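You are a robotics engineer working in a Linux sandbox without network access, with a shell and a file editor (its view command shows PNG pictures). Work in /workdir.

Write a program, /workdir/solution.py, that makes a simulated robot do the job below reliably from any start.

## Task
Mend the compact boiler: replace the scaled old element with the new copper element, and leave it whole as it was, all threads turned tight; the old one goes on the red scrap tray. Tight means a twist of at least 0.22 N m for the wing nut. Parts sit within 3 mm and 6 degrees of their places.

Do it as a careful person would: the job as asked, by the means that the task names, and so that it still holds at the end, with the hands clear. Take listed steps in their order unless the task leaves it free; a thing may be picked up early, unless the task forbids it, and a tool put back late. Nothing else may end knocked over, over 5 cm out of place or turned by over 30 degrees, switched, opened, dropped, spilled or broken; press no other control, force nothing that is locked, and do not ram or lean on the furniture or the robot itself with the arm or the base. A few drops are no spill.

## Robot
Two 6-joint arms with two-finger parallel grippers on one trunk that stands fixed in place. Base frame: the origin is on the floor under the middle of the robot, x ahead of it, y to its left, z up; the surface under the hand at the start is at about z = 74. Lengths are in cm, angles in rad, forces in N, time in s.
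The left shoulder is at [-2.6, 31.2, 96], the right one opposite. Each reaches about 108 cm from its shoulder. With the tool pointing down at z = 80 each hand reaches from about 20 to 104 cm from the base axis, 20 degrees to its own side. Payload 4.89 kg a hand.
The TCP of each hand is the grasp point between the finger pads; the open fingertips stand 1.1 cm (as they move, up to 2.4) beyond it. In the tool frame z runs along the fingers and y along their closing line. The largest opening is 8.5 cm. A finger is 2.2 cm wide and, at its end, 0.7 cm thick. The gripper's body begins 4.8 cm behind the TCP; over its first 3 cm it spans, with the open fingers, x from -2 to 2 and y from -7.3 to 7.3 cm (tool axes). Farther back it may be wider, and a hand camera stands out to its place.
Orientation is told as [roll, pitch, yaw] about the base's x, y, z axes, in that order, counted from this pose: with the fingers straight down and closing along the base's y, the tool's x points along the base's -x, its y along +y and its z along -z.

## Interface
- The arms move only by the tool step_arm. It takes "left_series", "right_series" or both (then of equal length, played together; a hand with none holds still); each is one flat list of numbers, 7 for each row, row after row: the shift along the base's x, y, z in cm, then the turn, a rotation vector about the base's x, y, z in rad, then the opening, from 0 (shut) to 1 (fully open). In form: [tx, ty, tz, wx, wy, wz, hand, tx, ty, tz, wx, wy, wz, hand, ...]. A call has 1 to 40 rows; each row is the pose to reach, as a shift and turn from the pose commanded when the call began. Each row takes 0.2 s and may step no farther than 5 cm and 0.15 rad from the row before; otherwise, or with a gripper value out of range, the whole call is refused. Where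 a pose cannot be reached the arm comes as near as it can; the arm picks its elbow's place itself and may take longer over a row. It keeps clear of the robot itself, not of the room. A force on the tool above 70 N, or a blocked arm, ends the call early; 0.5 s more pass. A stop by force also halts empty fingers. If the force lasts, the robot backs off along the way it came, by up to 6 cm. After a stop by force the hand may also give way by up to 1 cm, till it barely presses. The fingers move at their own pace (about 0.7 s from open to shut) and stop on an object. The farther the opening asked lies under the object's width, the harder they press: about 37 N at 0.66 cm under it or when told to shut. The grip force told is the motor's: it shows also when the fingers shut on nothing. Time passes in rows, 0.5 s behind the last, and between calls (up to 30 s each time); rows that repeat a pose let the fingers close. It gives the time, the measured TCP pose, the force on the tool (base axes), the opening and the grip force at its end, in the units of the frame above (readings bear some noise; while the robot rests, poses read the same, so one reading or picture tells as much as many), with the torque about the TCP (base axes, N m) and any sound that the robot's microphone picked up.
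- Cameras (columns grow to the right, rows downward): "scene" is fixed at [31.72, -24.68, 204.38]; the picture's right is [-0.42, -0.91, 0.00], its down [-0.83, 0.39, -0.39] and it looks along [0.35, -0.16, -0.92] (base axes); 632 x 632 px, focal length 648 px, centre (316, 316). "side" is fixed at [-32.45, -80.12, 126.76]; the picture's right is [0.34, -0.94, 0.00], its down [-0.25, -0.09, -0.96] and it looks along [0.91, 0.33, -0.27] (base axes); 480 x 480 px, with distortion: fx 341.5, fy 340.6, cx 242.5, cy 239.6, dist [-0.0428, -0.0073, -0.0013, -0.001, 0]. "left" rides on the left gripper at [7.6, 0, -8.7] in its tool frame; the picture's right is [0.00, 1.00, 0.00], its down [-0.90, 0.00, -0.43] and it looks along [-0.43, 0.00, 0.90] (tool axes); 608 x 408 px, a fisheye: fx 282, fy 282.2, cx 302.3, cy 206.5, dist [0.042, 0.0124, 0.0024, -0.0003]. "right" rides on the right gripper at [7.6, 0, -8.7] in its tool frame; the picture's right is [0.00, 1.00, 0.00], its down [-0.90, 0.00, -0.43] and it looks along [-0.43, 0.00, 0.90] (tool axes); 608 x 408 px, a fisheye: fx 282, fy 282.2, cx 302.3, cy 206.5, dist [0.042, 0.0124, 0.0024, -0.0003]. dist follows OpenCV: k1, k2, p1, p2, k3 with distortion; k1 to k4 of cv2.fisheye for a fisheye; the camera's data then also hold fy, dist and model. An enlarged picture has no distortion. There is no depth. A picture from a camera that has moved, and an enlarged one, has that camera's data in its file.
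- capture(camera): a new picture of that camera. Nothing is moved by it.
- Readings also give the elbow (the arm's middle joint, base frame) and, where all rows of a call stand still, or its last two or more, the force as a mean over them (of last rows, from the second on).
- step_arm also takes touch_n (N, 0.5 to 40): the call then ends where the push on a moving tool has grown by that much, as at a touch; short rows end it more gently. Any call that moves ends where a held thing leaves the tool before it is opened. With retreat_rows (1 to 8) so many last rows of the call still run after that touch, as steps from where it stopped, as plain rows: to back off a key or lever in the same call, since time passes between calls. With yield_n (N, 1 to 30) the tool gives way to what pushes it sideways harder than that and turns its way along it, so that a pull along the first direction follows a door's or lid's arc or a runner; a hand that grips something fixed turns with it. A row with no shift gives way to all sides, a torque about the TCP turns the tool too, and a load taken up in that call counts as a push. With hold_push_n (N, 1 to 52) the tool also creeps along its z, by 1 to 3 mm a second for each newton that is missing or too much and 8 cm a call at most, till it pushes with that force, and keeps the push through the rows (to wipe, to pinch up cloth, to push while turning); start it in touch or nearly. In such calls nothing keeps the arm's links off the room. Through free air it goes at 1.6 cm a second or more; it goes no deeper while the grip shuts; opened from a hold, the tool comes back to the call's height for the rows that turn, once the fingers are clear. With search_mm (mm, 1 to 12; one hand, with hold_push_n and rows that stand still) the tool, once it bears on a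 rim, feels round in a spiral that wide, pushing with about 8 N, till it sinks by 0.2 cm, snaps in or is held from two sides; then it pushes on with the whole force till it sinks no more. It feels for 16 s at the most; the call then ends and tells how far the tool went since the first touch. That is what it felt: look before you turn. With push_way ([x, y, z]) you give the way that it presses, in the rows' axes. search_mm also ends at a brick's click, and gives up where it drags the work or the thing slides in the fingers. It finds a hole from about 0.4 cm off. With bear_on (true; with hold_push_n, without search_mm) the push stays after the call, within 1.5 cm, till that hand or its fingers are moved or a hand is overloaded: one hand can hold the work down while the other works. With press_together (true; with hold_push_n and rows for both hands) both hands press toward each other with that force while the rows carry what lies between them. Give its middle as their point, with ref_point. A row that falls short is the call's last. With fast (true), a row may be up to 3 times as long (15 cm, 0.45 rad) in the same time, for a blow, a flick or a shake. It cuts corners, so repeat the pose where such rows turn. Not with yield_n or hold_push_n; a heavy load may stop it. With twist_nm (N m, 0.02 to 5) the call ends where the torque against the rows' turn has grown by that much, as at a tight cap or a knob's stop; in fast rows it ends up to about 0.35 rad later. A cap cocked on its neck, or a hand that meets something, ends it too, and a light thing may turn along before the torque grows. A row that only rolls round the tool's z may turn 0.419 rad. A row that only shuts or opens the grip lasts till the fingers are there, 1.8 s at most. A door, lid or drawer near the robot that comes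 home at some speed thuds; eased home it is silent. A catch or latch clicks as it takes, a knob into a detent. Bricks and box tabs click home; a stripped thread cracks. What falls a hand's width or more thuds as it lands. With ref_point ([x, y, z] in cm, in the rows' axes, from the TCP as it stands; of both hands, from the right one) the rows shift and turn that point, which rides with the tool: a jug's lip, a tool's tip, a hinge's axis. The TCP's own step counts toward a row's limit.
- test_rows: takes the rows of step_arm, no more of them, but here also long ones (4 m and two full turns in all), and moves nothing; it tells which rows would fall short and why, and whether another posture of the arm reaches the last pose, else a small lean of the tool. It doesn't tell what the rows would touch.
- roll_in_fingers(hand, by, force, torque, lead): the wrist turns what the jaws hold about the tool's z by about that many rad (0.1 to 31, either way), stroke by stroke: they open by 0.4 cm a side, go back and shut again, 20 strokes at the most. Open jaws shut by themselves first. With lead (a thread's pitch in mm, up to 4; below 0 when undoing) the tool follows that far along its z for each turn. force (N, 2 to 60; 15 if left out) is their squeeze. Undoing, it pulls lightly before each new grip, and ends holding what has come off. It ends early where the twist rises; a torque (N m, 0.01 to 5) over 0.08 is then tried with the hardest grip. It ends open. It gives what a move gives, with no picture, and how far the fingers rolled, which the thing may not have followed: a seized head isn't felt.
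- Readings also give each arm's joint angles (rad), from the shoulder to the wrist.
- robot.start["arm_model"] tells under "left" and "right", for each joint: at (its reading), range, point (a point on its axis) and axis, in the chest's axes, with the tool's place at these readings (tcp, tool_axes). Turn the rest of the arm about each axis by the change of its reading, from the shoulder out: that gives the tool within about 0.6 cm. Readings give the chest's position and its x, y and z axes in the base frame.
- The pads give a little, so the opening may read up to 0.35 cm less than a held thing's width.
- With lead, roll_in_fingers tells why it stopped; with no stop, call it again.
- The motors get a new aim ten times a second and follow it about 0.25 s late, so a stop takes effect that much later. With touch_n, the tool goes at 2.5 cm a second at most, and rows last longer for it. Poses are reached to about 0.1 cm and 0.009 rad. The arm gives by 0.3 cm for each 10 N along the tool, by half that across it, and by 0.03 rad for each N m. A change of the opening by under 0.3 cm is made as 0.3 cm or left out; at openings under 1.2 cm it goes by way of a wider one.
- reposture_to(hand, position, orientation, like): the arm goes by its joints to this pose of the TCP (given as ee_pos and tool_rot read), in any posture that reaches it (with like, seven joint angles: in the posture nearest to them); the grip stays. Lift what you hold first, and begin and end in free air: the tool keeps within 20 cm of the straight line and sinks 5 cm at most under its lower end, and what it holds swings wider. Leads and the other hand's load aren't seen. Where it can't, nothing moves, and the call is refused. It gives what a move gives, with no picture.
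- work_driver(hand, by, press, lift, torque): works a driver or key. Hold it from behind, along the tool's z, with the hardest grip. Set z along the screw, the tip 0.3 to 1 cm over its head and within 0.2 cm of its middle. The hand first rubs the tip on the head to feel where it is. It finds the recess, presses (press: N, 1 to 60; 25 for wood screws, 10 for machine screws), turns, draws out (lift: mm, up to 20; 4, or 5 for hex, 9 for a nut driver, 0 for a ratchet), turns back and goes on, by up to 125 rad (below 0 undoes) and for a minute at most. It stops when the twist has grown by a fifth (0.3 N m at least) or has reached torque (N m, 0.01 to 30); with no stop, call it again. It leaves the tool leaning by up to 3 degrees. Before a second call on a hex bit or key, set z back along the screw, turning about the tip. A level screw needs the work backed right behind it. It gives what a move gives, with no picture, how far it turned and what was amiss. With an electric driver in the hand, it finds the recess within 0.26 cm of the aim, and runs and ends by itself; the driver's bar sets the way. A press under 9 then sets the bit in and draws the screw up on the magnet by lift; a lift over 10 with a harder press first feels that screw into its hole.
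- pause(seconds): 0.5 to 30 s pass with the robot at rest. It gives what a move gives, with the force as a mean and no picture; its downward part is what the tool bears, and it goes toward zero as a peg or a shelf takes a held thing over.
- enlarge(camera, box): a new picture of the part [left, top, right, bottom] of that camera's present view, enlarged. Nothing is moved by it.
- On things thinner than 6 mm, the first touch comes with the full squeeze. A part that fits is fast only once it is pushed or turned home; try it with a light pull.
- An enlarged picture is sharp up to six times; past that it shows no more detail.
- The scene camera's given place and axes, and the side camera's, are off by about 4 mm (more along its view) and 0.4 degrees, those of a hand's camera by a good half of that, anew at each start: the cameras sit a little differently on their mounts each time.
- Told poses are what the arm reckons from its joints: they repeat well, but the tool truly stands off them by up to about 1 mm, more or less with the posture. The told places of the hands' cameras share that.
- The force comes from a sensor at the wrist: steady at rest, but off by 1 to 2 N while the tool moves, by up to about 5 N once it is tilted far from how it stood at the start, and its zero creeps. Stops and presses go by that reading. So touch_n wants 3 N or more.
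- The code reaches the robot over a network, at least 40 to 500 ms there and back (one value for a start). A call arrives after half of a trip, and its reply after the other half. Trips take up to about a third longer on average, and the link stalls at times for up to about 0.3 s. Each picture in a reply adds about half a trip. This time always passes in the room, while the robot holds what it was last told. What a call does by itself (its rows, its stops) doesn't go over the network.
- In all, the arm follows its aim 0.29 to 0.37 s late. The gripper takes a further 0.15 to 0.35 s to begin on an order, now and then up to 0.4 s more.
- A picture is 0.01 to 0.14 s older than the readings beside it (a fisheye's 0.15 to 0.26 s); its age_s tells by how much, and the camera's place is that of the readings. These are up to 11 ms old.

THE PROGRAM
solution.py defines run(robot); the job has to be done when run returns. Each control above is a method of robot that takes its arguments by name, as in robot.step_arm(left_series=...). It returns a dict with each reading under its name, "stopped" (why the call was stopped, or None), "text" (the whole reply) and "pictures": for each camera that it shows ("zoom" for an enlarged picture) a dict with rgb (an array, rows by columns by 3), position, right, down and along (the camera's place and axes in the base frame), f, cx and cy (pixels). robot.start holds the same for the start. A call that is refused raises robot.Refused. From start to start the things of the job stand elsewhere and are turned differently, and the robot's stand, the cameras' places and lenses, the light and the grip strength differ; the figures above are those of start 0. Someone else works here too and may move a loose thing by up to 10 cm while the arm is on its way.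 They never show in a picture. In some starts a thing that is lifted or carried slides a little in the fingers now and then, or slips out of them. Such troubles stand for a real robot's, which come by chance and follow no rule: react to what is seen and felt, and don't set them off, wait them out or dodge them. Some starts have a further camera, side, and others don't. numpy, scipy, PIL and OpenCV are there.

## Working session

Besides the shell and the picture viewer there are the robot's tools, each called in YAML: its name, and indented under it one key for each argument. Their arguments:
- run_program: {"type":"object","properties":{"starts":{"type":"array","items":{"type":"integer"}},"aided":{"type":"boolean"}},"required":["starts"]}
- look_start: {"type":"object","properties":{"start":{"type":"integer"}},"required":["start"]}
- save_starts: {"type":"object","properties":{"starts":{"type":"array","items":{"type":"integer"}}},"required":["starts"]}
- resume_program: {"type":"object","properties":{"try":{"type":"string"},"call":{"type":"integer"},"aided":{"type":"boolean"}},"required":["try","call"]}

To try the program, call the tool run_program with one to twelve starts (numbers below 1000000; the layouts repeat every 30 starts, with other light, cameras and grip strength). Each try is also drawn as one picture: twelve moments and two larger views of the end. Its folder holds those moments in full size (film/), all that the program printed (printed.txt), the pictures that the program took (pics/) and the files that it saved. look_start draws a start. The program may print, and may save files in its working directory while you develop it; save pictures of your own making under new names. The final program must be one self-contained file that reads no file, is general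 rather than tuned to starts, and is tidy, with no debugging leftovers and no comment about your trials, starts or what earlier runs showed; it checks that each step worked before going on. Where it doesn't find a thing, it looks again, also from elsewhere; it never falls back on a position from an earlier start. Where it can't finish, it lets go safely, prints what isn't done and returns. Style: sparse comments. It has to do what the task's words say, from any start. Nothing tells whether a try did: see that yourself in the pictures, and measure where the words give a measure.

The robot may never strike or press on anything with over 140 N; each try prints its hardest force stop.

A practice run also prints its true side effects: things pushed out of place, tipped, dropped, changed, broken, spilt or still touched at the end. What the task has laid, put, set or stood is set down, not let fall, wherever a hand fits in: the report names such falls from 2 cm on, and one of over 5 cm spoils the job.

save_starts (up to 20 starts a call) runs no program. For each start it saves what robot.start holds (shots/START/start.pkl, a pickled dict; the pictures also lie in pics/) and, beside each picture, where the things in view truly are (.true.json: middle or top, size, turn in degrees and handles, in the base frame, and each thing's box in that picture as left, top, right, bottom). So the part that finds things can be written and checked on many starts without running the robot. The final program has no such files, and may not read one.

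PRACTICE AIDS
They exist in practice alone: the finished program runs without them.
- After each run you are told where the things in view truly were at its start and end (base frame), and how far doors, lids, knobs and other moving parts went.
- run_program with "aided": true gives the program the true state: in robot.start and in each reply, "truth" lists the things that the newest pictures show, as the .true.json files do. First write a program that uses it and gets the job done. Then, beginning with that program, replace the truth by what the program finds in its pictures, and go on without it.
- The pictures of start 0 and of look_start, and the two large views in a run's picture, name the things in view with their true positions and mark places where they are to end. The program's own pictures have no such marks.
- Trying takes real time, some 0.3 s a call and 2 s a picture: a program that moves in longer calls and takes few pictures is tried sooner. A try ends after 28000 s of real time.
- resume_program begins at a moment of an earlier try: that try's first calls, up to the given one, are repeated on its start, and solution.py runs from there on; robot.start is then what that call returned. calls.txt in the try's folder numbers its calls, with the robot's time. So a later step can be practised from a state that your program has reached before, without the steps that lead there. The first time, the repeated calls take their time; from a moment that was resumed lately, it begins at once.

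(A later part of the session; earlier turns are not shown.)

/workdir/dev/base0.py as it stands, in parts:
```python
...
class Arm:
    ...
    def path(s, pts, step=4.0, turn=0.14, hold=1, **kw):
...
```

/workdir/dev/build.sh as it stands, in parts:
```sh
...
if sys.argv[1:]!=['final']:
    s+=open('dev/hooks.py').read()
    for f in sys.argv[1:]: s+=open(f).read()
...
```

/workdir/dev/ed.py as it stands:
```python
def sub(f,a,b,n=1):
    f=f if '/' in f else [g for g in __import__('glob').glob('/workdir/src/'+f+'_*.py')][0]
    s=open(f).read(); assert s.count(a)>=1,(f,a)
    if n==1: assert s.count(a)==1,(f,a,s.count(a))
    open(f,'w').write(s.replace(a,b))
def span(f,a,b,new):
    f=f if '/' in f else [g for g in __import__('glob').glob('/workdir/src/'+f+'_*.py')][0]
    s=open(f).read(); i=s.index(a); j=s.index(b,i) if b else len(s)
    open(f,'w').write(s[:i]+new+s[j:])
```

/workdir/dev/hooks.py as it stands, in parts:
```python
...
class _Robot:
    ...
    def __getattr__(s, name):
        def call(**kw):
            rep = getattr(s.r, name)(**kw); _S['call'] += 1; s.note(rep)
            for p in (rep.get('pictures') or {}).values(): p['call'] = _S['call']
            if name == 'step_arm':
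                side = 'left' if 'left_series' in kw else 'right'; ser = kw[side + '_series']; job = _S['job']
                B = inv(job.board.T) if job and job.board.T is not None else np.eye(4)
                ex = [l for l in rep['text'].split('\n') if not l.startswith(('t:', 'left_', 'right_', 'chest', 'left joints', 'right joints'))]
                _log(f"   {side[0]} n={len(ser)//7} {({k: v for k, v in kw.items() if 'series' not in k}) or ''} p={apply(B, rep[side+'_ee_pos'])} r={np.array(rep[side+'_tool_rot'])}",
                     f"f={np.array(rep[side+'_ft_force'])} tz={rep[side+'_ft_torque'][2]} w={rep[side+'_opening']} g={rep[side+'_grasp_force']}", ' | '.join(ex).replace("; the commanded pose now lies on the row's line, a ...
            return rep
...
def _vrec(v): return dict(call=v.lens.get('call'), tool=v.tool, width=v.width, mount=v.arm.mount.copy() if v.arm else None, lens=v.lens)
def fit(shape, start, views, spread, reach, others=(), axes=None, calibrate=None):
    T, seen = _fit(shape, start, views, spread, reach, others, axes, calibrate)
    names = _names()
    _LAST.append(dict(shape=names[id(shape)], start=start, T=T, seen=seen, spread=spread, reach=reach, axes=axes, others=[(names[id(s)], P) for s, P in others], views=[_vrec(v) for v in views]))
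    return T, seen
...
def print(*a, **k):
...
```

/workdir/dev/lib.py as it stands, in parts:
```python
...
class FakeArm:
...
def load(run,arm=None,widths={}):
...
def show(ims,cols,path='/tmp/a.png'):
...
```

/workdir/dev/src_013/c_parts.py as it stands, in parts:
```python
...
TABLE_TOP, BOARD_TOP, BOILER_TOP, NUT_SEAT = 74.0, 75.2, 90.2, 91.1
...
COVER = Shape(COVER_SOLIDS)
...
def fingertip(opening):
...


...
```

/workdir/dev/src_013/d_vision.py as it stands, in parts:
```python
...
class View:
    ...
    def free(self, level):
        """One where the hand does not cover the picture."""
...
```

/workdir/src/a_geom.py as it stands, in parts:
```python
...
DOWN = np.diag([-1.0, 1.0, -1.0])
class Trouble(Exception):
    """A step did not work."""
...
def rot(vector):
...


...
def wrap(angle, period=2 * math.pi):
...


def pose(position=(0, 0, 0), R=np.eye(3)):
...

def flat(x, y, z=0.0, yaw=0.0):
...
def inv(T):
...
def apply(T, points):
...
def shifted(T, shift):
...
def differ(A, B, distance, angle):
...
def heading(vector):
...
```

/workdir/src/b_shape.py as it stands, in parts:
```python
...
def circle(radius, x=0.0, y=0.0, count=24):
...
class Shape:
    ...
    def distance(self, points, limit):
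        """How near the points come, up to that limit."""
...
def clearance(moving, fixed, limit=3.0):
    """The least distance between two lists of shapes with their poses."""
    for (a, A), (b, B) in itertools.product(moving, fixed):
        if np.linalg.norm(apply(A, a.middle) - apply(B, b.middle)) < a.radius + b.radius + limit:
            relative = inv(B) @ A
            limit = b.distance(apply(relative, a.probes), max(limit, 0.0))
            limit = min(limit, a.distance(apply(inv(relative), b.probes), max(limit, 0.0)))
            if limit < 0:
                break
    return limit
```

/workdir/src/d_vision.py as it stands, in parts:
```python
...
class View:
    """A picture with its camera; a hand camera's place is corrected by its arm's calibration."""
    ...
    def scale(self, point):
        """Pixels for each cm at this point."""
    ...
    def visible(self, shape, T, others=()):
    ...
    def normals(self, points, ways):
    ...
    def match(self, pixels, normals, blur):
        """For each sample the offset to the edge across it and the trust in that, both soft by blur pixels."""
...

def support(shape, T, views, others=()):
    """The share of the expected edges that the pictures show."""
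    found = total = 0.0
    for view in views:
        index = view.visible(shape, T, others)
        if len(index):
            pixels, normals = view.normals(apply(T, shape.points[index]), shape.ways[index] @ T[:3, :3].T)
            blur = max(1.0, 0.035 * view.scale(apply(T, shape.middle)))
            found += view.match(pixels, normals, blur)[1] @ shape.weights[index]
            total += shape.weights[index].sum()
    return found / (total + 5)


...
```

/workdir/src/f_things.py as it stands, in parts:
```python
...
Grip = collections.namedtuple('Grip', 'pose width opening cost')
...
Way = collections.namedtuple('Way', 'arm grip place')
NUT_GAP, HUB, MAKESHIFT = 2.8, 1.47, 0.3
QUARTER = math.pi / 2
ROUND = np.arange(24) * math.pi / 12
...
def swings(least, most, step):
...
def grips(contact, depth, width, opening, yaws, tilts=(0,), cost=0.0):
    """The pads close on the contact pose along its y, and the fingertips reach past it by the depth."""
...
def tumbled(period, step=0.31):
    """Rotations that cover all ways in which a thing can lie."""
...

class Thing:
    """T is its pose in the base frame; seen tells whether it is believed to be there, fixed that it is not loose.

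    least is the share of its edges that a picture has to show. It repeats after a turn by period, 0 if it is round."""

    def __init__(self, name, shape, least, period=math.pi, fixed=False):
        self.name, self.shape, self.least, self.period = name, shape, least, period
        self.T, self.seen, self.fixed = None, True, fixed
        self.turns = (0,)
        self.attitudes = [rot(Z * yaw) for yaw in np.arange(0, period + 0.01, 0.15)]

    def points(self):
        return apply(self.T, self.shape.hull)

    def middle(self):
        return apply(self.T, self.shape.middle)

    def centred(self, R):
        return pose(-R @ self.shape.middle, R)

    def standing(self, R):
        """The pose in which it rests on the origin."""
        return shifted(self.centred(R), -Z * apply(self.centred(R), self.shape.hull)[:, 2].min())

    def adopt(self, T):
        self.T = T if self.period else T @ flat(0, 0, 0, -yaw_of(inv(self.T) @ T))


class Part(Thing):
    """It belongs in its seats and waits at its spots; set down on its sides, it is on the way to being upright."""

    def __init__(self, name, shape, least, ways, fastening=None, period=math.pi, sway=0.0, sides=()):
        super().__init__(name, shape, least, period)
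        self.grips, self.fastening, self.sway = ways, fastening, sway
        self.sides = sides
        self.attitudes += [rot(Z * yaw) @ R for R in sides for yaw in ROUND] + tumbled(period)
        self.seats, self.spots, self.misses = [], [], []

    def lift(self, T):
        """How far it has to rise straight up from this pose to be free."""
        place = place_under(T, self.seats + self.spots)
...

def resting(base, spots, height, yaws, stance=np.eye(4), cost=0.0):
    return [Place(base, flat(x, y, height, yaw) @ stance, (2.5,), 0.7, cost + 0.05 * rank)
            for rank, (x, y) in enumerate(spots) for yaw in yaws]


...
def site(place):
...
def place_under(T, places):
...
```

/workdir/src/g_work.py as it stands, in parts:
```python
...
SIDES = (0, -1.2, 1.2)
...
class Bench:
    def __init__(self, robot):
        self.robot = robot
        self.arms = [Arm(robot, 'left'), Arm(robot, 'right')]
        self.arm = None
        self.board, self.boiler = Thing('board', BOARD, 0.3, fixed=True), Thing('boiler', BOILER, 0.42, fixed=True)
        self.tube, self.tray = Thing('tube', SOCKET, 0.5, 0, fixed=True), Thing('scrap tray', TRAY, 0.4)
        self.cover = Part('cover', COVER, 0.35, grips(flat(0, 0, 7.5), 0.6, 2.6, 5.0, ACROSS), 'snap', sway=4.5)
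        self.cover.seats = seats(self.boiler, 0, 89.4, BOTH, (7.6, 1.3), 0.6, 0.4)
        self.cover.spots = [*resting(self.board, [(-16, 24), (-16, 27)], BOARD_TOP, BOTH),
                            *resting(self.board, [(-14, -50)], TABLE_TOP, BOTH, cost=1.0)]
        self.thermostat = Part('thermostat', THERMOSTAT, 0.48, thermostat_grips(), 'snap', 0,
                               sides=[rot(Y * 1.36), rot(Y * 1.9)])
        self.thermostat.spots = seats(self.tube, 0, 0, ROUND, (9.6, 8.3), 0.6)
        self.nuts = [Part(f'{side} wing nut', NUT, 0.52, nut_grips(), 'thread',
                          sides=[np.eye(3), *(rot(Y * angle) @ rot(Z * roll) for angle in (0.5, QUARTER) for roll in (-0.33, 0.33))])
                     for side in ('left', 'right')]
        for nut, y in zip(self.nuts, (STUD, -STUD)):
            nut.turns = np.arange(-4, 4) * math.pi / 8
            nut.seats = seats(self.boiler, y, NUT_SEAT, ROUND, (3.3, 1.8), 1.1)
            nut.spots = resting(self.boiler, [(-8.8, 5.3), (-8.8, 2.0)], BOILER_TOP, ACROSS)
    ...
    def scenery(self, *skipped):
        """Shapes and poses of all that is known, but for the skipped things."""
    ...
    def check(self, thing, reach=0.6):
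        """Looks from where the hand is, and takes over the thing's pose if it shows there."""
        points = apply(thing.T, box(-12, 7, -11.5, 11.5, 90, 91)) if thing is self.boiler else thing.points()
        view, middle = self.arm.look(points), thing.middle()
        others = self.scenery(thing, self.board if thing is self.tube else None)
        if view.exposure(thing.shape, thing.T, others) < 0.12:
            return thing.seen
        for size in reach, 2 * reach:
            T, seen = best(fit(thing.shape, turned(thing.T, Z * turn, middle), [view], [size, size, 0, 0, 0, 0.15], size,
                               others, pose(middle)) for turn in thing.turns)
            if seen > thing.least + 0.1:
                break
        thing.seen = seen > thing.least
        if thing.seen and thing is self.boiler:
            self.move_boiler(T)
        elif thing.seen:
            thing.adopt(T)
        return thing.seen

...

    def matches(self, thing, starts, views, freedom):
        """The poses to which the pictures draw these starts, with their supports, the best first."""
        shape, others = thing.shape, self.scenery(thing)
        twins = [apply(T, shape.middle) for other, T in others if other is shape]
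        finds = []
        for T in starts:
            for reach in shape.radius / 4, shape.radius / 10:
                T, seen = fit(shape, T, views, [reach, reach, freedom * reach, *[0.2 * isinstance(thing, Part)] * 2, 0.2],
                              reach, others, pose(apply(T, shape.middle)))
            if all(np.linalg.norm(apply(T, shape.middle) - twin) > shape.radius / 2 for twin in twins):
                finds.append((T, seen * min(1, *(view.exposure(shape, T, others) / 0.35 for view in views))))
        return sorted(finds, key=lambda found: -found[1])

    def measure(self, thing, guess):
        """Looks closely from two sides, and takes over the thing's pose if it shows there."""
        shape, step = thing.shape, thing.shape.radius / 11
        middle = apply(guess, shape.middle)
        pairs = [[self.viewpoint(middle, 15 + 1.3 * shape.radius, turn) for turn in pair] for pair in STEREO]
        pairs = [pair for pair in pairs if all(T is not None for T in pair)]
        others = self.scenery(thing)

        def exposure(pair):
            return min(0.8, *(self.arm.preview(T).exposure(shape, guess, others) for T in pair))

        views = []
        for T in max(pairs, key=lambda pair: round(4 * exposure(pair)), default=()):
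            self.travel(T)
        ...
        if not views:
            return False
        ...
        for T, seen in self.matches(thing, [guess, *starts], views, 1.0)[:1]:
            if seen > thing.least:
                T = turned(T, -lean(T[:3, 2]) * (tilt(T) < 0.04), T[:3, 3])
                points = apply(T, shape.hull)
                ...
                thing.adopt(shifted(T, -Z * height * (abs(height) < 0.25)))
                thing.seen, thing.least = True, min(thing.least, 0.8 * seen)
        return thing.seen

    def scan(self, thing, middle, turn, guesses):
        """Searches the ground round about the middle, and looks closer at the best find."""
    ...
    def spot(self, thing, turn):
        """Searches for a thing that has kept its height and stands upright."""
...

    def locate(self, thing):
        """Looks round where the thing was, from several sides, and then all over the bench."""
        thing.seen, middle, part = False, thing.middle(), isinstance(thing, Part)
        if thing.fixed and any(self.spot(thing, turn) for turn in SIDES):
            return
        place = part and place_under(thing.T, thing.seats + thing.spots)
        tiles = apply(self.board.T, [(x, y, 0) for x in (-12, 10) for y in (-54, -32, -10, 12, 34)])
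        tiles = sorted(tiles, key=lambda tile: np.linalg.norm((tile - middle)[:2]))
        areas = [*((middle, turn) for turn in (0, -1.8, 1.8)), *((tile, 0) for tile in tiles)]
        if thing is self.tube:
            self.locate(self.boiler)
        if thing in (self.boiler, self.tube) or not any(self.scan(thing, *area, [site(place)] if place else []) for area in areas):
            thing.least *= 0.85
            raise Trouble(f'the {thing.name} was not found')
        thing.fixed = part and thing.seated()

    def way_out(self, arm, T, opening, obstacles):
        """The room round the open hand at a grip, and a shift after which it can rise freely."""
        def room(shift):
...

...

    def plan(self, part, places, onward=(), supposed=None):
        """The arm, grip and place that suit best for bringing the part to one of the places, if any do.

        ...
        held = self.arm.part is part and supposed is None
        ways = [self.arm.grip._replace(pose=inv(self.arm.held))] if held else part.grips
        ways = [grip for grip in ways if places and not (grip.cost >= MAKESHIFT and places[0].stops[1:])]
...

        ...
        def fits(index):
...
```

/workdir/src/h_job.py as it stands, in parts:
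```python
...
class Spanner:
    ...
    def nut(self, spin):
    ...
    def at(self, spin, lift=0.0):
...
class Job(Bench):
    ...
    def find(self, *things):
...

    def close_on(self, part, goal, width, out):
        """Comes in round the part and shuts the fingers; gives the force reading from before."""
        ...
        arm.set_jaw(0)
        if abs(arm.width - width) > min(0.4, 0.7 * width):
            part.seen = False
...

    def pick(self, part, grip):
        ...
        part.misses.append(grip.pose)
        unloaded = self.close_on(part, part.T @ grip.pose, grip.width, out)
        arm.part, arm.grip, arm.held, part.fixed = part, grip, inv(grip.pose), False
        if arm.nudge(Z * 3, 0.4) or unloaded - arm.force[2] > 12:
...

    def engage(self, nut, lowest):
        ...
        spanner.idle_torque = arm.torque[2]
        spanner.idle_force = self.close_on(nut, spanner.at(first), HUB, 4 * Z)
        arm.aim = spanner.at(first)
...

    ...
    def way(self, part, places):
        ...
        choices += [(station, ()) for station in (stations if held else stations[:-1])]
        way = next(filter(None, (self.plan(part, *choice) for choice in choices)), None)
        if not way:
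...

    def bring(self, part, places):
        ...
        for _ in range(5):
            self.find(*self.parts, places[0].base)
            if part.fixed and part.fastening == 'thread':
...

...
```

View /workdir/runs/014_start0/film.png

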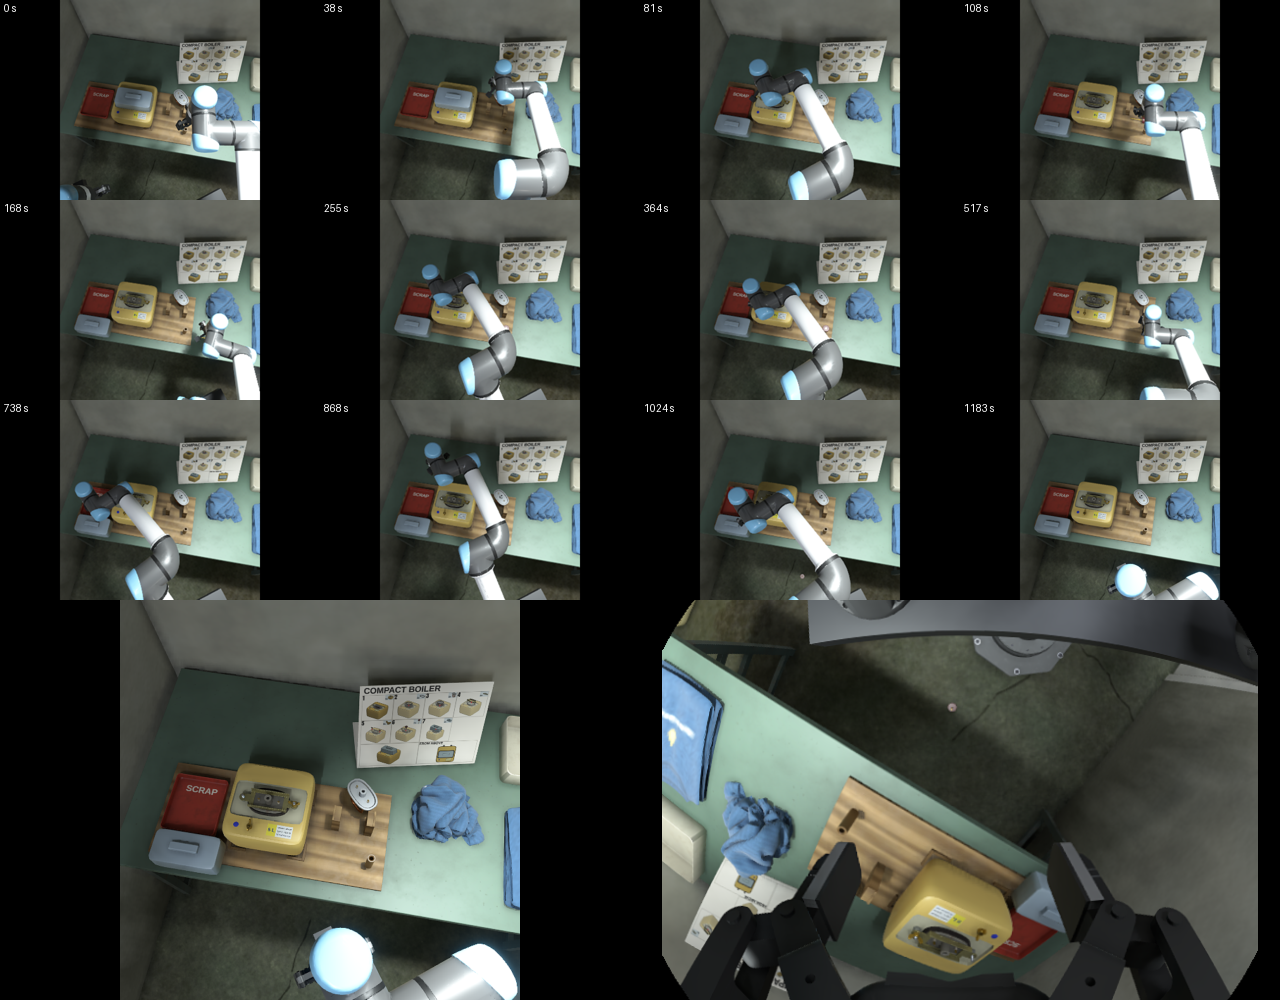

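```bash
cd /workdir && cat >> dev/lib.py <<'P'
def records(run):
    out=[]
    with open(glob.glob(f'/workdir/runs/{run}/fits.pkl')[0],'rb') as f:
        while True:
            try: out.append(pickle.load(f))
            except Exception: return out
def views_of(r,run=None):
    vs=[]
    for v in r['views']:
        a=FakeArm(); a.pose=v['tool']; a.width=v['width']; a.mount=v['mount']; L=v['lens']
        rgb=cv2.imdecode(L['rgb'],1) if L['rgb'] is not None else cv2.imread(glob.glob(f"/workdir/runs/{run}/pics/{v['call']:03d}_*.png")[0])[...,::-1]
        vs.append(View(dict(L,rgb=rgb),a))
    return vs,[(globals()[n],T) for n,T in r['others']]
P
ls runs/014_start0 runs/014_start0/pics | head -24; du -sh runs/014_start0; df -h /workdir | tail -1
cat > /tmp/t3.py <<'P'
import sys; sys.path.insert(0,'dev')
from lib import *
def sup2(shape,T,views,others):
    V,W,N=[],[],[]; per=[]
    for view in views:
        index=view.visible(shape,T,others)
        if len(index):
            px,n=view.normals(apply(T,shape.points[index]),shape.ways[index]@T[:3,:3].T)
            v=view.match(px,n,max(1,0.035*view.scale(apply(T,shape.middle))))[1]; w=shape.weights[index]
            d=(n@circle(1,count=16)[:8].T)**4*w[:,None]
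            per.append(((v@d)/(d.sum(0)+2)).min())
    return np.mean(per) if per else 0
for r in records('014_start0'):
    if r['kind'] in('scan','measure'):
        vs,others=views_of(r); sh=globals()[r['shape']]
        print(r['call'],r['kind'],r['name'][:10],'%.2f %.2f'%(r['seen'],sup2(sh,r['T'],vs,others)),'clear %.2f'%min(clearance([(sh,r['T'])],[o]) for o in others))
P
python /tmp/t3.py | column -c 200
```

```text
runs/014_start0:
calls.txt
film
film.png
fits.pkl
log.txt
pics
printed.txt
solution.py

runs/014_start0/pics:
000_left.json
000_left.png
000_right.json
000_right.png
000_scene.json
000_scene.png
000_side.json
000_side.png
004_scene.json
004_scene.png
007_zoom.json
007_zoom.png
009_zoom.json
115M	runs/014_start0
/dev/vda        252G  1.8G   80G   3% /bash: column: command not found
Exception ignored on flushing sys.stdout:
BrokenPipeError: [Errno 32] Broken pipe
```

```bash
cd /workdir && python /tmp/t3.py | paste - - - ; ls runs/014_start0/pics | sed -n 9,20p | tr '\n' ' '; head -12 runs/014_start0/calls.txt | cut -c1-80
```

```text
11 scan new elemen 0.63 0.54 clear -0.23	15 measure new elemen 0.53 0.33 clear -0.29	50 scan thermostat 0.76 0.63 clear -0.05
54 measure thermostat 0.61 0.49 clear 0.07	69 scan thermostat 0.69 0.58 clear 0.41	73 measure thermostat 0.72 0.59 clear 0.10
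117 scan left wing  0.69 0.62 clear -0.04	121 measure left wing  0.88 0.84 clear 0.13	149 scan left wing  0.76 0.72 clear -0.01
153 measure left wing  0.76 0.62 clear 0.01	181 scan left wing  0.79 0.71 clear -0.03	185 measure left wing  0.85 0.79 clear 0.03
214 scan thermostat 0.48 0.37 clear -1.02	218 measure thermostat 0.22 0.15 clear -1.27	220 scan thermostat 0.84 0.03 clear -1.54
224 measure thermostat 0.21 0.14 clear -1.99	226 scan thermostat 0.49 0.16 clear -0.73	230 measure thermostat 0.31 0.03 clear -3.20
232 scan thermostat 0.45 0.10 clear 0.77	236 measure thermostat 0.27 0.12 clear -0.46	238 scan thermostat 0.55 0.45 clear -0.91
242 measure thermostat 0.41 0.06 clear -2.13	244 scan thermostat 0.34 0.12 clear -1.12	246 scan thermostat 0.50 0.47 clear -1.54
250 measure thermostat 0.61 0.25 clear -1.48	253 scan cover 0.70 0.53 clear -1.20	257 measure cover 0.63 0.43 clear -1.46
259 scan thermostat 0.66 0.22 clear -0.60	263 measure thermostat 0.30 0.20 clear -2.23	265 scan thermostat 0.74 0.62 clear -1.47
269 measure thermostat 0.42 0.41 clear -1.59	271 scan thermostat 0.80 0.07 clear -3.30	275 measure thermostat 0.29 0.17 clear -1.94
277 scan thermostat 0.52 0.10 clear -1.37	281 measure thermostat 0.47 0.10 clear -1.51	283 scan thermostat 0.44 0.10 clear 0.72
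287 measure thermostat 0.22 0.14 clear 2.60	289 scan thermostat 0.58 0.06 clear -0.22	293 measure thermostat 0.30 0.11 clear -0.27
295 scan thermostat 0.55 0.31 clear 0.29	299 measure thermostat 0.48 0.11 clear -1.42	312 scan thermostat 0.57 0.28 clear -0.27
316 measure thermostat 0.36 0.21 clear -1.29	318 scan thermostat 0.61 0.48 clear -1.28	322 measure thermostat 0.35 0.30 clear -1.09
324 scan thermostat 0.59 0.32 clear 0.39	328 measure thermostat 0.53 0.21 clear -1.11	338 scan thermostat 0.63 0.53 clear -0.29
342 measure thermostat 0.36 0.12 clear -1.99	344 scan thermostat 0.55 0.28 clear -1.10	348 measure thermostat 0.43 0.33 clear -1.63
351 scan cover 0.68 0.51 clear -0.91	355 measure cover 0.60 0.33 clear -0.97	357 scan thermostat 0.76 0.73 clear -1.38
361 measure thermostat 0.31 0.24 clear 0.34	363 scan thermostat 0.57 0.36 clear -1.44	367 measure thermostat 0.33 0.23 clear -0.87
369 scan thermostat 0.45 0.32 clear -1.25	373 measure thermostat 0.30 0.17 clear -2.73	375 scan thermostat 0.56 0.07 clear -1.29
379 measure thermostat 0.46 0.07 clear -1.35	384 scan thermostat 0.70 0.59 clear -0.52	388 measure thermostat 0.33 0.20 clear 0.61
390 scan thermostat 0.56 0.51 clear -0.49	394 measure thermostat 0.35 0.29 clear -1.98	397 scan cover 0.68 0.61 clear -1.01
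401 measure cover 0.61 0.35 clear -0.34	403 scan thermostat 0.60 0.40 clear -0.97	407 measure thermostat 0.36 0.26 clear -0.45
410 scan cover 0.68 0.59 clear -0.98	414 measure cover 0.62 0.41 clear -0.42	416 scan thermostat 0.67 0.65 clear -0.66
420 measure thermostat 0.35 0.25 clear -0.54		
004_scene.json 004_scene.png 007_zoom.json 007_zoom.png 009_zoom.json 009_zoom.png 012_zoom.json 012_zoom.png 015_right.json 015_right.png 018_zoom.json 018_zoom.png 1 3.6 s step_arm
2 6.4 s step_arm
3 6.5 s capture
4 12.4 s step_arm
5 12.5 s enlarge
6 16.4 s step_arm
7 16.4 s enlarge
8 20.3 s step_arm
9 20.4 s enlarge
10 25.8 s step_arm
11 25.9 s capture
12 38.1 s step_arm
```

```bash
cd /workdir && PYTHONPATH=dev python - <<'P'
from ed import *
span('d','def support(','def fit(','''def support(shape, T, views, others=(), strict=False):
    """The share of the expected edges that the pictures show; if strict, their weakest slope counts for half."""
    shares, weights = [0.0], [5.0]
    for view in views:
        index = view.visible(shape, T, others)
        if len(index):
            pixels, normals = view.normals(apply(T, shape.points[index]), shape.ways[index] @ T[:3, :3].T)
            trust = view.match(pixels, normals, max(1.0, 0.035 * view.scale(apply(T, shape.middle))))[1]
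            lengths = shape.weights[index]
            slopes = (normals @ circle(1, count=16).T) ** 4 * lengths[:, None]
            share, weakest = trust @ lengths / lengths.sum(), (trust @ slopes / (slopes.sum(axis=0) + 2)).min()
            shares.append((share + weakest) / 2 if strict else share)
            weights.append(lengths.sum())
    return np.average(shares, weights=weights)


''')
span('b','    for (a, A), (b, B) in itertools.product(moving, fixed):',None,'''    for (a, A), (b, B) in itertools.product(moving, fixed):
        if np.linalg.norm(apply(A, a.middle) - apply(B, b.middle)) < a.radius + b.radius + limit:
            relative = inv(B) @ A
            limit = min(limit, b.distance(apply(relative, a.probes), max(limit, 0.0)))
            limit = min(limit, a.distance(apply(inv(relative), b.probes), max(limit, 0.0)))
            if limit < -1:
                break
    return limit
''')
span('g','    def matches(','    def measure(','''    def matches(self, thing, starts, views, freedom):
        """The poses to which the pictures draw these starts, rated, the best first."""
        shape, others = thing.shape, self.scenery(thing, *(part for part in self.parts if not part.seen))
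        twins = [apply(T, shape.middle) for other, T in others if other is shape]
        finds = []
        for T in starts:
            for reach in shape.radius / 4, shape.radius / 10:
                T, _ = fit(shape, T, views, [reach, reach, freedom * reach, *[0.2 * isinstance(thing, Part)] * 2, 0.2],
                           reach, others, pose(apply(T, shape.middle)))
            if all(np.linalg.norm(apply(T, shape.middle) - twin) > shape.radius / 2 for twin in twins):
                contact = min(clearance([(shape, T)], others[:-1]), apply(T, shape.hull)[:, 2].min() - TABLE_TOP)
                unlikely = 0 if place_under(T, thing.sockets()) else max(-0.4 - contact, contact - 1.2, 0) * freedom
                exposed = min(1, *(view.exposure(shape, T, others) / 0.35 for view in views))
                finds.append((T, support(shape, T, views, others, True) * exposed / (1 + unlikely)))
        return sorted(finds, key=lambda found: -found[1])

''')
sub('g','''            if seen > thing.least:
                T = turned''','''            if seen > 0.9 * thing.least:
                T = turned''')
sub('g','thing.seen, thing.least = True, min(thing.least, 0.8 * seen)','thing.seen = True')
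sub('g','thing.seen = seen > thing.least\n','thing.seen = seen > thing.least * thing.leniency\n')
span('g','    def locate(self, thing):','    def way_out(','''    def locate(self, thing):
        """Looks round where the thing was, from several sides, and then all over the bench."""
        thing.seen, before, middle = False, thing.T, thing.middle()
        if not (thing.fixed and any(self.spot(thing, turn) for turn in SIDES)):
            guesses = [site(place) for place in [place_under(before, thing.sockets())] if place]
            tiles = apply(self.board.T, [(x, y, 0) for x in (-12, 10) for y in (-54, -32, -10, 12, 34)])
            tiles = sorted(tiles, key=lambda tile: np.linalg.norm((tile - middle)[:2]))
            areas = [*((middle, turn) for turn in (0, -1.8, 1.8)), *((tile, 0) for tile in tiles)]
            if thing in (self.boiler, self.tube):
                self.boiler.seen, areas = False, []
                thing.leniency *= 0.9
            if not any(self.scan(thing, *area, guesses) for area in areas):
                raise Trouble(f'the {thing.name} was not found')
            thing.fixed = thing.seated()
        if not differ(before, thing.T, 0.5, 0.1):
            thing.leniency = max(0.6, 0.85 * thing.leniency)

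''')
sub('h','self.find(*self.parts, places[0].base)','self.find(self.boiler, *self.parts, places[0].base)')
span('f','class Thing:','def resting(','''class Thing:
    """T is its pose in the base frame; seen tells whether it is believed to be there, fixed that it is not loose.

    least is the share of its edges that a picture has to show. It repeats after a turn by period, 0 if it is round.
    It belongs in its seats and waits at its spots."""

    def __init__(self, name, shape, least, period=math.pi, fixed=False):
        self.name, self.shape, self.least, self.period = name, shape, least, period
        self.T, self.seen, self.fixed, self.leniency = None, True, fixed, 1.0
        self.seats, self.spots, self.turns = [], [], (0,)
        self.attitudes = [rot(Z * yaw) for yaw in np.arange(0, period + 0.01, 0.15)]

    def points(self):
        return apply(self.T, self.shape.hull)

    def middle(self):
        return apply(self.T, self.shape.middle)

    def centred(self, R):
        return pose(-R @ self.shape.middle, R)

    def standing(self, R):
        """The pose in which it rests on the origin."""
        return shifted(self.centred(R), -Z * apply(self.centred(R), self.shape.hull)[:, 2].min())

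    def adopt(self, T):
        """Takes over the pose, or that one of its look-alikes which is nearest to the last."""
        spin = heading((inv(self.T) @ T)[:, 0])
        self.T = T @ flat(0, 0, 0, (wrap(spin, self.period) if self.period else 0) - spin)

    def sockets(self):
        return [place for place in self.seats + self.spots if place.stops[1:]]

    def seated(self):
        seat = place_under(self.T, self.seats)
        if not seat:
            return False
        height = (self.T - site(seat))[2, 3]
        return abs(height) < seat.play and not differ(self.T, shifted(site(seat), Z * height), 0.6, 0.2)


class Part(Thing):
    """Set down on one of its sides, it is on the way to being upright. It may lean by sway when it is lifted."""

    def __init__(self, name, shape, least, ways, fastening=None, period=math.pi, sway=0.0, sides=()):
        super().__init__(name, shape, least, period)
        self.grips, self.fastening, self.sway, self.sides, self.misses = ways, fastening, sway, sides, []
        self.attitudes += [rot(Z * yaw) @ R for R in sides for yaw in ROUND] + tumbled(period)

    def lift(self, T):
        """How far it has to rise straight up from this pose to be free."""
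        place = place_under(T, self.sockets())
        return max(3.0, place.stops[0] - (T - site(place))[2, 3] if place else 0)

    def rough_grips(self):
        """Level pinches across the part as it lies, to get it out of a corner."""
        points, found = apply(self.T, self.shape.probes), []
        spread = self.shape.radius / 3
        upper = points[np.argsort(-points[:, 2])]
        for point in upper[np.unique(upper[:, :2] // spread, axis=0, return_index=True)[1]]:
            for yaw, angle in itertools.product(ROUND, swings(0, 0.6, 0.2)):
                tip = max(point[2] - 1.5, points[:, 2].min() + 0.25 + 1.15 * math.sin(abs(angle)))
                hand = flat(*point[:2], tip, yaw) @ pose(R=rot(Y * angle) @ DOWN)
                x, y, z = apply(inv(hand), points).T
                y = y[(np.abs(x) < 1.0) & (z < -0.2) & (z > -3.8)]
                if len(y) > 8 and np.ptp(y) < 7:
                    hand = hand @ flat(0, (y.min() + y.max()) / 2, -fingertip(np.ptp(y)))
                    found.append(Grip(inv(self.T) @ hand, np.ptp(y), np.ptp(y) + 1.2, ROUGH + 20 / len(y) + 0.2 * np.ptp(y)))
        return found


''')
sub('f','NUT_GAP, HUB, MAKESHIFT = 2.8, 1.47, 0.3','NUT_GAP, HUB, MAKESHIFT, ROUGH = 2.8, 1.47, 0.3, 2.0')
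sub('g','def plan(self, part, places, onward=(), supposed=None):','def plan(self, part, places, onward=(), rough=False, supposed=None):')
sub('g','if held else part.grips','if held else part.rough_grips() if rough else part.grips')
sub('h','''        way = next(''','''        choices += [(stations[-1], (), True)]
        way = next(''')
sub('h','''    def close_on(self, part, goal, width, out):''','''    def close_on(self, part, goal, grip, out):''')
sub('h','if abs(arm.width - width) > min(0.4, 0.7 * width):','if arm.width < 0.12 or (abs(arm.width - grip.width) > 0.4 and grip.cost < ROUGH):')
sub('h','part.T @ grip.pose, grip.width, out)','part.T @ grip.pose, grip, out)')
sub('h','spanner.at(first), HUB, 4 * Z)','spanner.at(first), nut.grips[0], 4 * Z)')
sub('h','= part, grip, inv(grip.pose), False','= part, grip._replace(width=arm.width), inv(grip.pose), False')
sub('g',"Part('cover', COVER, 0.35,","Part('cover', COVER, 0.32,")
sub('g',"sides=[rot(Y * 1.36), rot(Y * 1.9)]","sides=[rot(Y * QUARTER), rot(Y * 1.36), rot(Y * 1.8)]")
sub('dev/hooks.py',"p['call'] = _S['call']","p['call'] = _S['pic'] = _S.get('pic', -1) + 1")
sub('dev/lib.py','''cv2.imread(glob.glob(f"/workdir/runs/{run}/pics/{v['call']:03d}_*.png")[0])''','''cv2.imread(sorted([f for f in glob.glob(f"/workdir/runs/{run}/pics/*.png") if '/000_' not in f],key=lambda f:int(os.path.basename(f).split('_')[0]))[v['call']])''')
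P
export OMP_NUM_THREADS=1; (for s in 9 13 21; do python dev/t_plan.py "left wing nut" $s $((s+1)) v; done > /tmp/p1.txt 2>&1 ;  for s in 1 2 4 7; do python dev/t_plan.py "clamp frame" $s $((s+1)) v; done >> /tmp/p1.txt 2>&1 ) & for s in 4 13 20; do python dev/t_plan.py thermostat $s $((s+1)) v; done;  python dev/t_plan.py "new element" 11 12 v; wait; cat /tmp/p1.txt
```

```text
   thermostat      right pick lean 0.20 spin  1.29 slack 17.3 | put (-12.0,-43.0) tilt 1.6 lean 0.24 spin -0.17 slack 36.2 w 2.3102102522992567
   thermostat      right pick lean 0.37 spin  1.42 slack 37.2 | put (-10.2,-33.1) tilt 0.0 lean 1.20 spin  0.08 slack 51.7 w 4.0
thermostat seed 4 layout 10 at [  7.3 -15.3] z 75 tilt 1.4 moves 2: ok cpu 4
   thermostat      right pick lean 0.84 spin  0.03 slack 24.5 | put (-13.5,-48.6) tilt 1.6 lean 0.73 spin  0.61 slack 29.4 w 0.6
   thermostat      right pick lean 0.97 spin -1.51 slack 59.9 | put (-10.2,-33.1) tilt 0.0 lean 0.60 spin -0.05 slack 49.7 w 4.0
thermostat seed 13 layout 13 at [-15.8  11. ] z 75 tilt 3.1 moves 2: ok cpu 2
   thermostat      right pick lean 0.20 spin  1.21 slack 21.7 | put (-10.5,-43.4) tilt 1.6 lean 0.31 spin -0.27 slack 42.0 w 2.8207531745128023
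   thermostat      right pick lean 0.57 spin  0.66 slack 29.1 | put (-10.2,-33.1) tilt 0.0 lean 1.00 spin -0.04 slack 53.5 w 4.0
thermostat seed 20 layout 13 at [ -0.1 -26.9] z 75 tilt 1.4 moves 2: ok cpu 5
   new element     right pick lean 0.31 spin  1.28 slack 37.8 | put (-11.8,-48.9) tilt 1.3 lean 0.31 spin -0.00 slack 35.7 w 0.5
   new element     right pick lean 0.66 spin -0.98 slack 36.3 | put (0.0,0.0) tilt 0.0 lean 0.60 spin  1.09 slack 12.6 w 2.16
new element seed 11 layout 2 at [ -8.5 -41.1] z 74 tilt 1.3 moves 2: ok cpu 2
   left wing nut   left  pick lean 0.20 spin -0.77 slack 13.1 | put (-9.3,5.0) tilt 3.1 lean 0.20 spin -0.07 slack 16.8 w 2.6082457560431322
   left wing nut   left  pick lean 0.34 spin  0.10 slack 12.7 | put (-10.4,5.0) tilt 1.6 lean 1.23 spin  0.10 slack 40.9 w 3.5
   left wing nut   left  pick lean 0.70 spin  0.11 slack  3.9 | put (-8.8,5.3) tilt 0.0 lean 0.87 spin -1.26 slack 35.1 w 3.5
left wing nut seed 9 layout 6 at [-2.7  8.3] z 89 tilt 3.1 moves 3: ok cpu 11
   left wing nut   right pick lean 0.20 spin -0.33 slack 15.3 | put (-8.8,4.1) tilt 1.6 lean 0.77 spin  0.21 slack 24.7 w 1.9686619779727184
   left wing nut   left  pick lean 0.70 spin -1.26 slack  6.3 | put (-8.8,5.3) tilt 0.0 lean 0.88 spin  1.58 slack  3.6 w 3.5
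left wing nut seed 13 layout 13 at [-15.5   8.9] z 75 tilt 2.1 moves 2: ok cpu 5
   left wing nut   left  pick lean 0.20 spin  0.71 slack 33.2 | put (-8.8,5.3) tilt 0.0 lean 0.65 spin  0.62 slack  2.0 w 1.5357605412159305
left wing nut seed 21 layout 4 at [-14.8   9.2] z 75 tilt 0.8 moves 1: ok cpu 11
   clamp frame     left  pick lean 0.00 spin  1.58 slack -1.1 | put (-10.7,-8.4) tilt 0.3 lean 1.27 spin -0.04 slack 25.0 w 4.557301218365353
   clamp frame     left  pick lean 0.30 spin -0.82 slack  7.6 | put (-8.8,-8.6) tilt 0.0 lean 0.00 spin -1.25 slack 10.9 w 5.6
clamp frame seed 1 layout 7 at [  6.5 -15.6] z 75 tilt 1.6 moves 2: ok cpu 1
/workdir/src/e_arm.py:117: UserWarning: Gimbal lock detected. Setting third angle to zero since it is not possible to uniquely determine all angles.
  return self.play([(T, self.jaw if jaw is None else jaw) for T in rows + rows[-1:] * hold], **options)
/workdir/src/e_arm.py:134: UserWarning: Gimbal lock detected. Setting third angle to zero since it is not possible to uniquely determine all angles.
  self.play([(self.aim, opening)])
   clamp frame     left  pick lean 0.00 spin -0.56 slack  5.0 | put (-10.5,-8.3) tilt 3.1 lean 0.00 spin  0.31 slack  9.7 w 5.6
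   clamp frame     left  pick lean 1.57 spin  0.00 slack 29.2 | put (-10.5,-8.5) tilt 0.3 lean 1.57 spin -2.84 slack 27.5 w 5.6
   clamp frame     left  pick lean 0.30 spin  0.34 slack 17.8 | put (-8.8,-8.6) tilt 0.0 lean 0.00 spin -1.16 slack 12.0 w 5.6
clamp frame seed 2 layout 12 at [-12.8 -22.6] z 75 tilt 3.1 moves 3: ok cpu 1
clamp frame seed 4 layout 10 at [  0.9 -15.3] z 75 tilt 1.6 moves 0: FAIL no hand can move the clamp frame cpu 2
   clamp frame     left  pick lean 0.00 spin  0.12 slack  7.8 | put (-10.5,-8.3) tilt 0.0 lean 1.57 spin -1.87 slack 27.5 w 1.7996981530074123
   clamp frame     left  pick lean 0.00 spin -0.93 slack 16.2 | put (-8.8,-8.6) tilt 0.0 lean 0.00 spin -1.45 slack 14.5 w 5.6
clamp frame seed 7 layout 14 at [-11.1 -41.3] z 74 tilt 1.6 moves 2: ok cpu 1
```

```bash
cd /workdir && wc -l src/* && cat dev/build.sh
```

```text
   98 src/a_geom.py
  139 src/b_shape.py
   60 src/c_parts.py
  234 src/d_vision.py
  152 src/e_arm.py
  165 src/f_things.py
  328 src/g_work.py
  366 src/h_job.py
 1542 total
#!/bin/bash
# build.sh [final | extra.py]
cd /workdir
python - "$@" <<'P'
import sys,glob
s='\n\n\n'.join(open(f).read().strip('\n') for f in sorted(glob.glob('src/[a-z]_*.py')))+'\n'
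if sys.argv[1:]!=['final']:
    s+=open('dev/hooks.py').read()
    for f in sys.argv[1:]: s+=open(f).read()
compile(s,'solution.py','exec'); open('solution.py','w').write(s); print(len(s.split('\n')),'lines')
P
```

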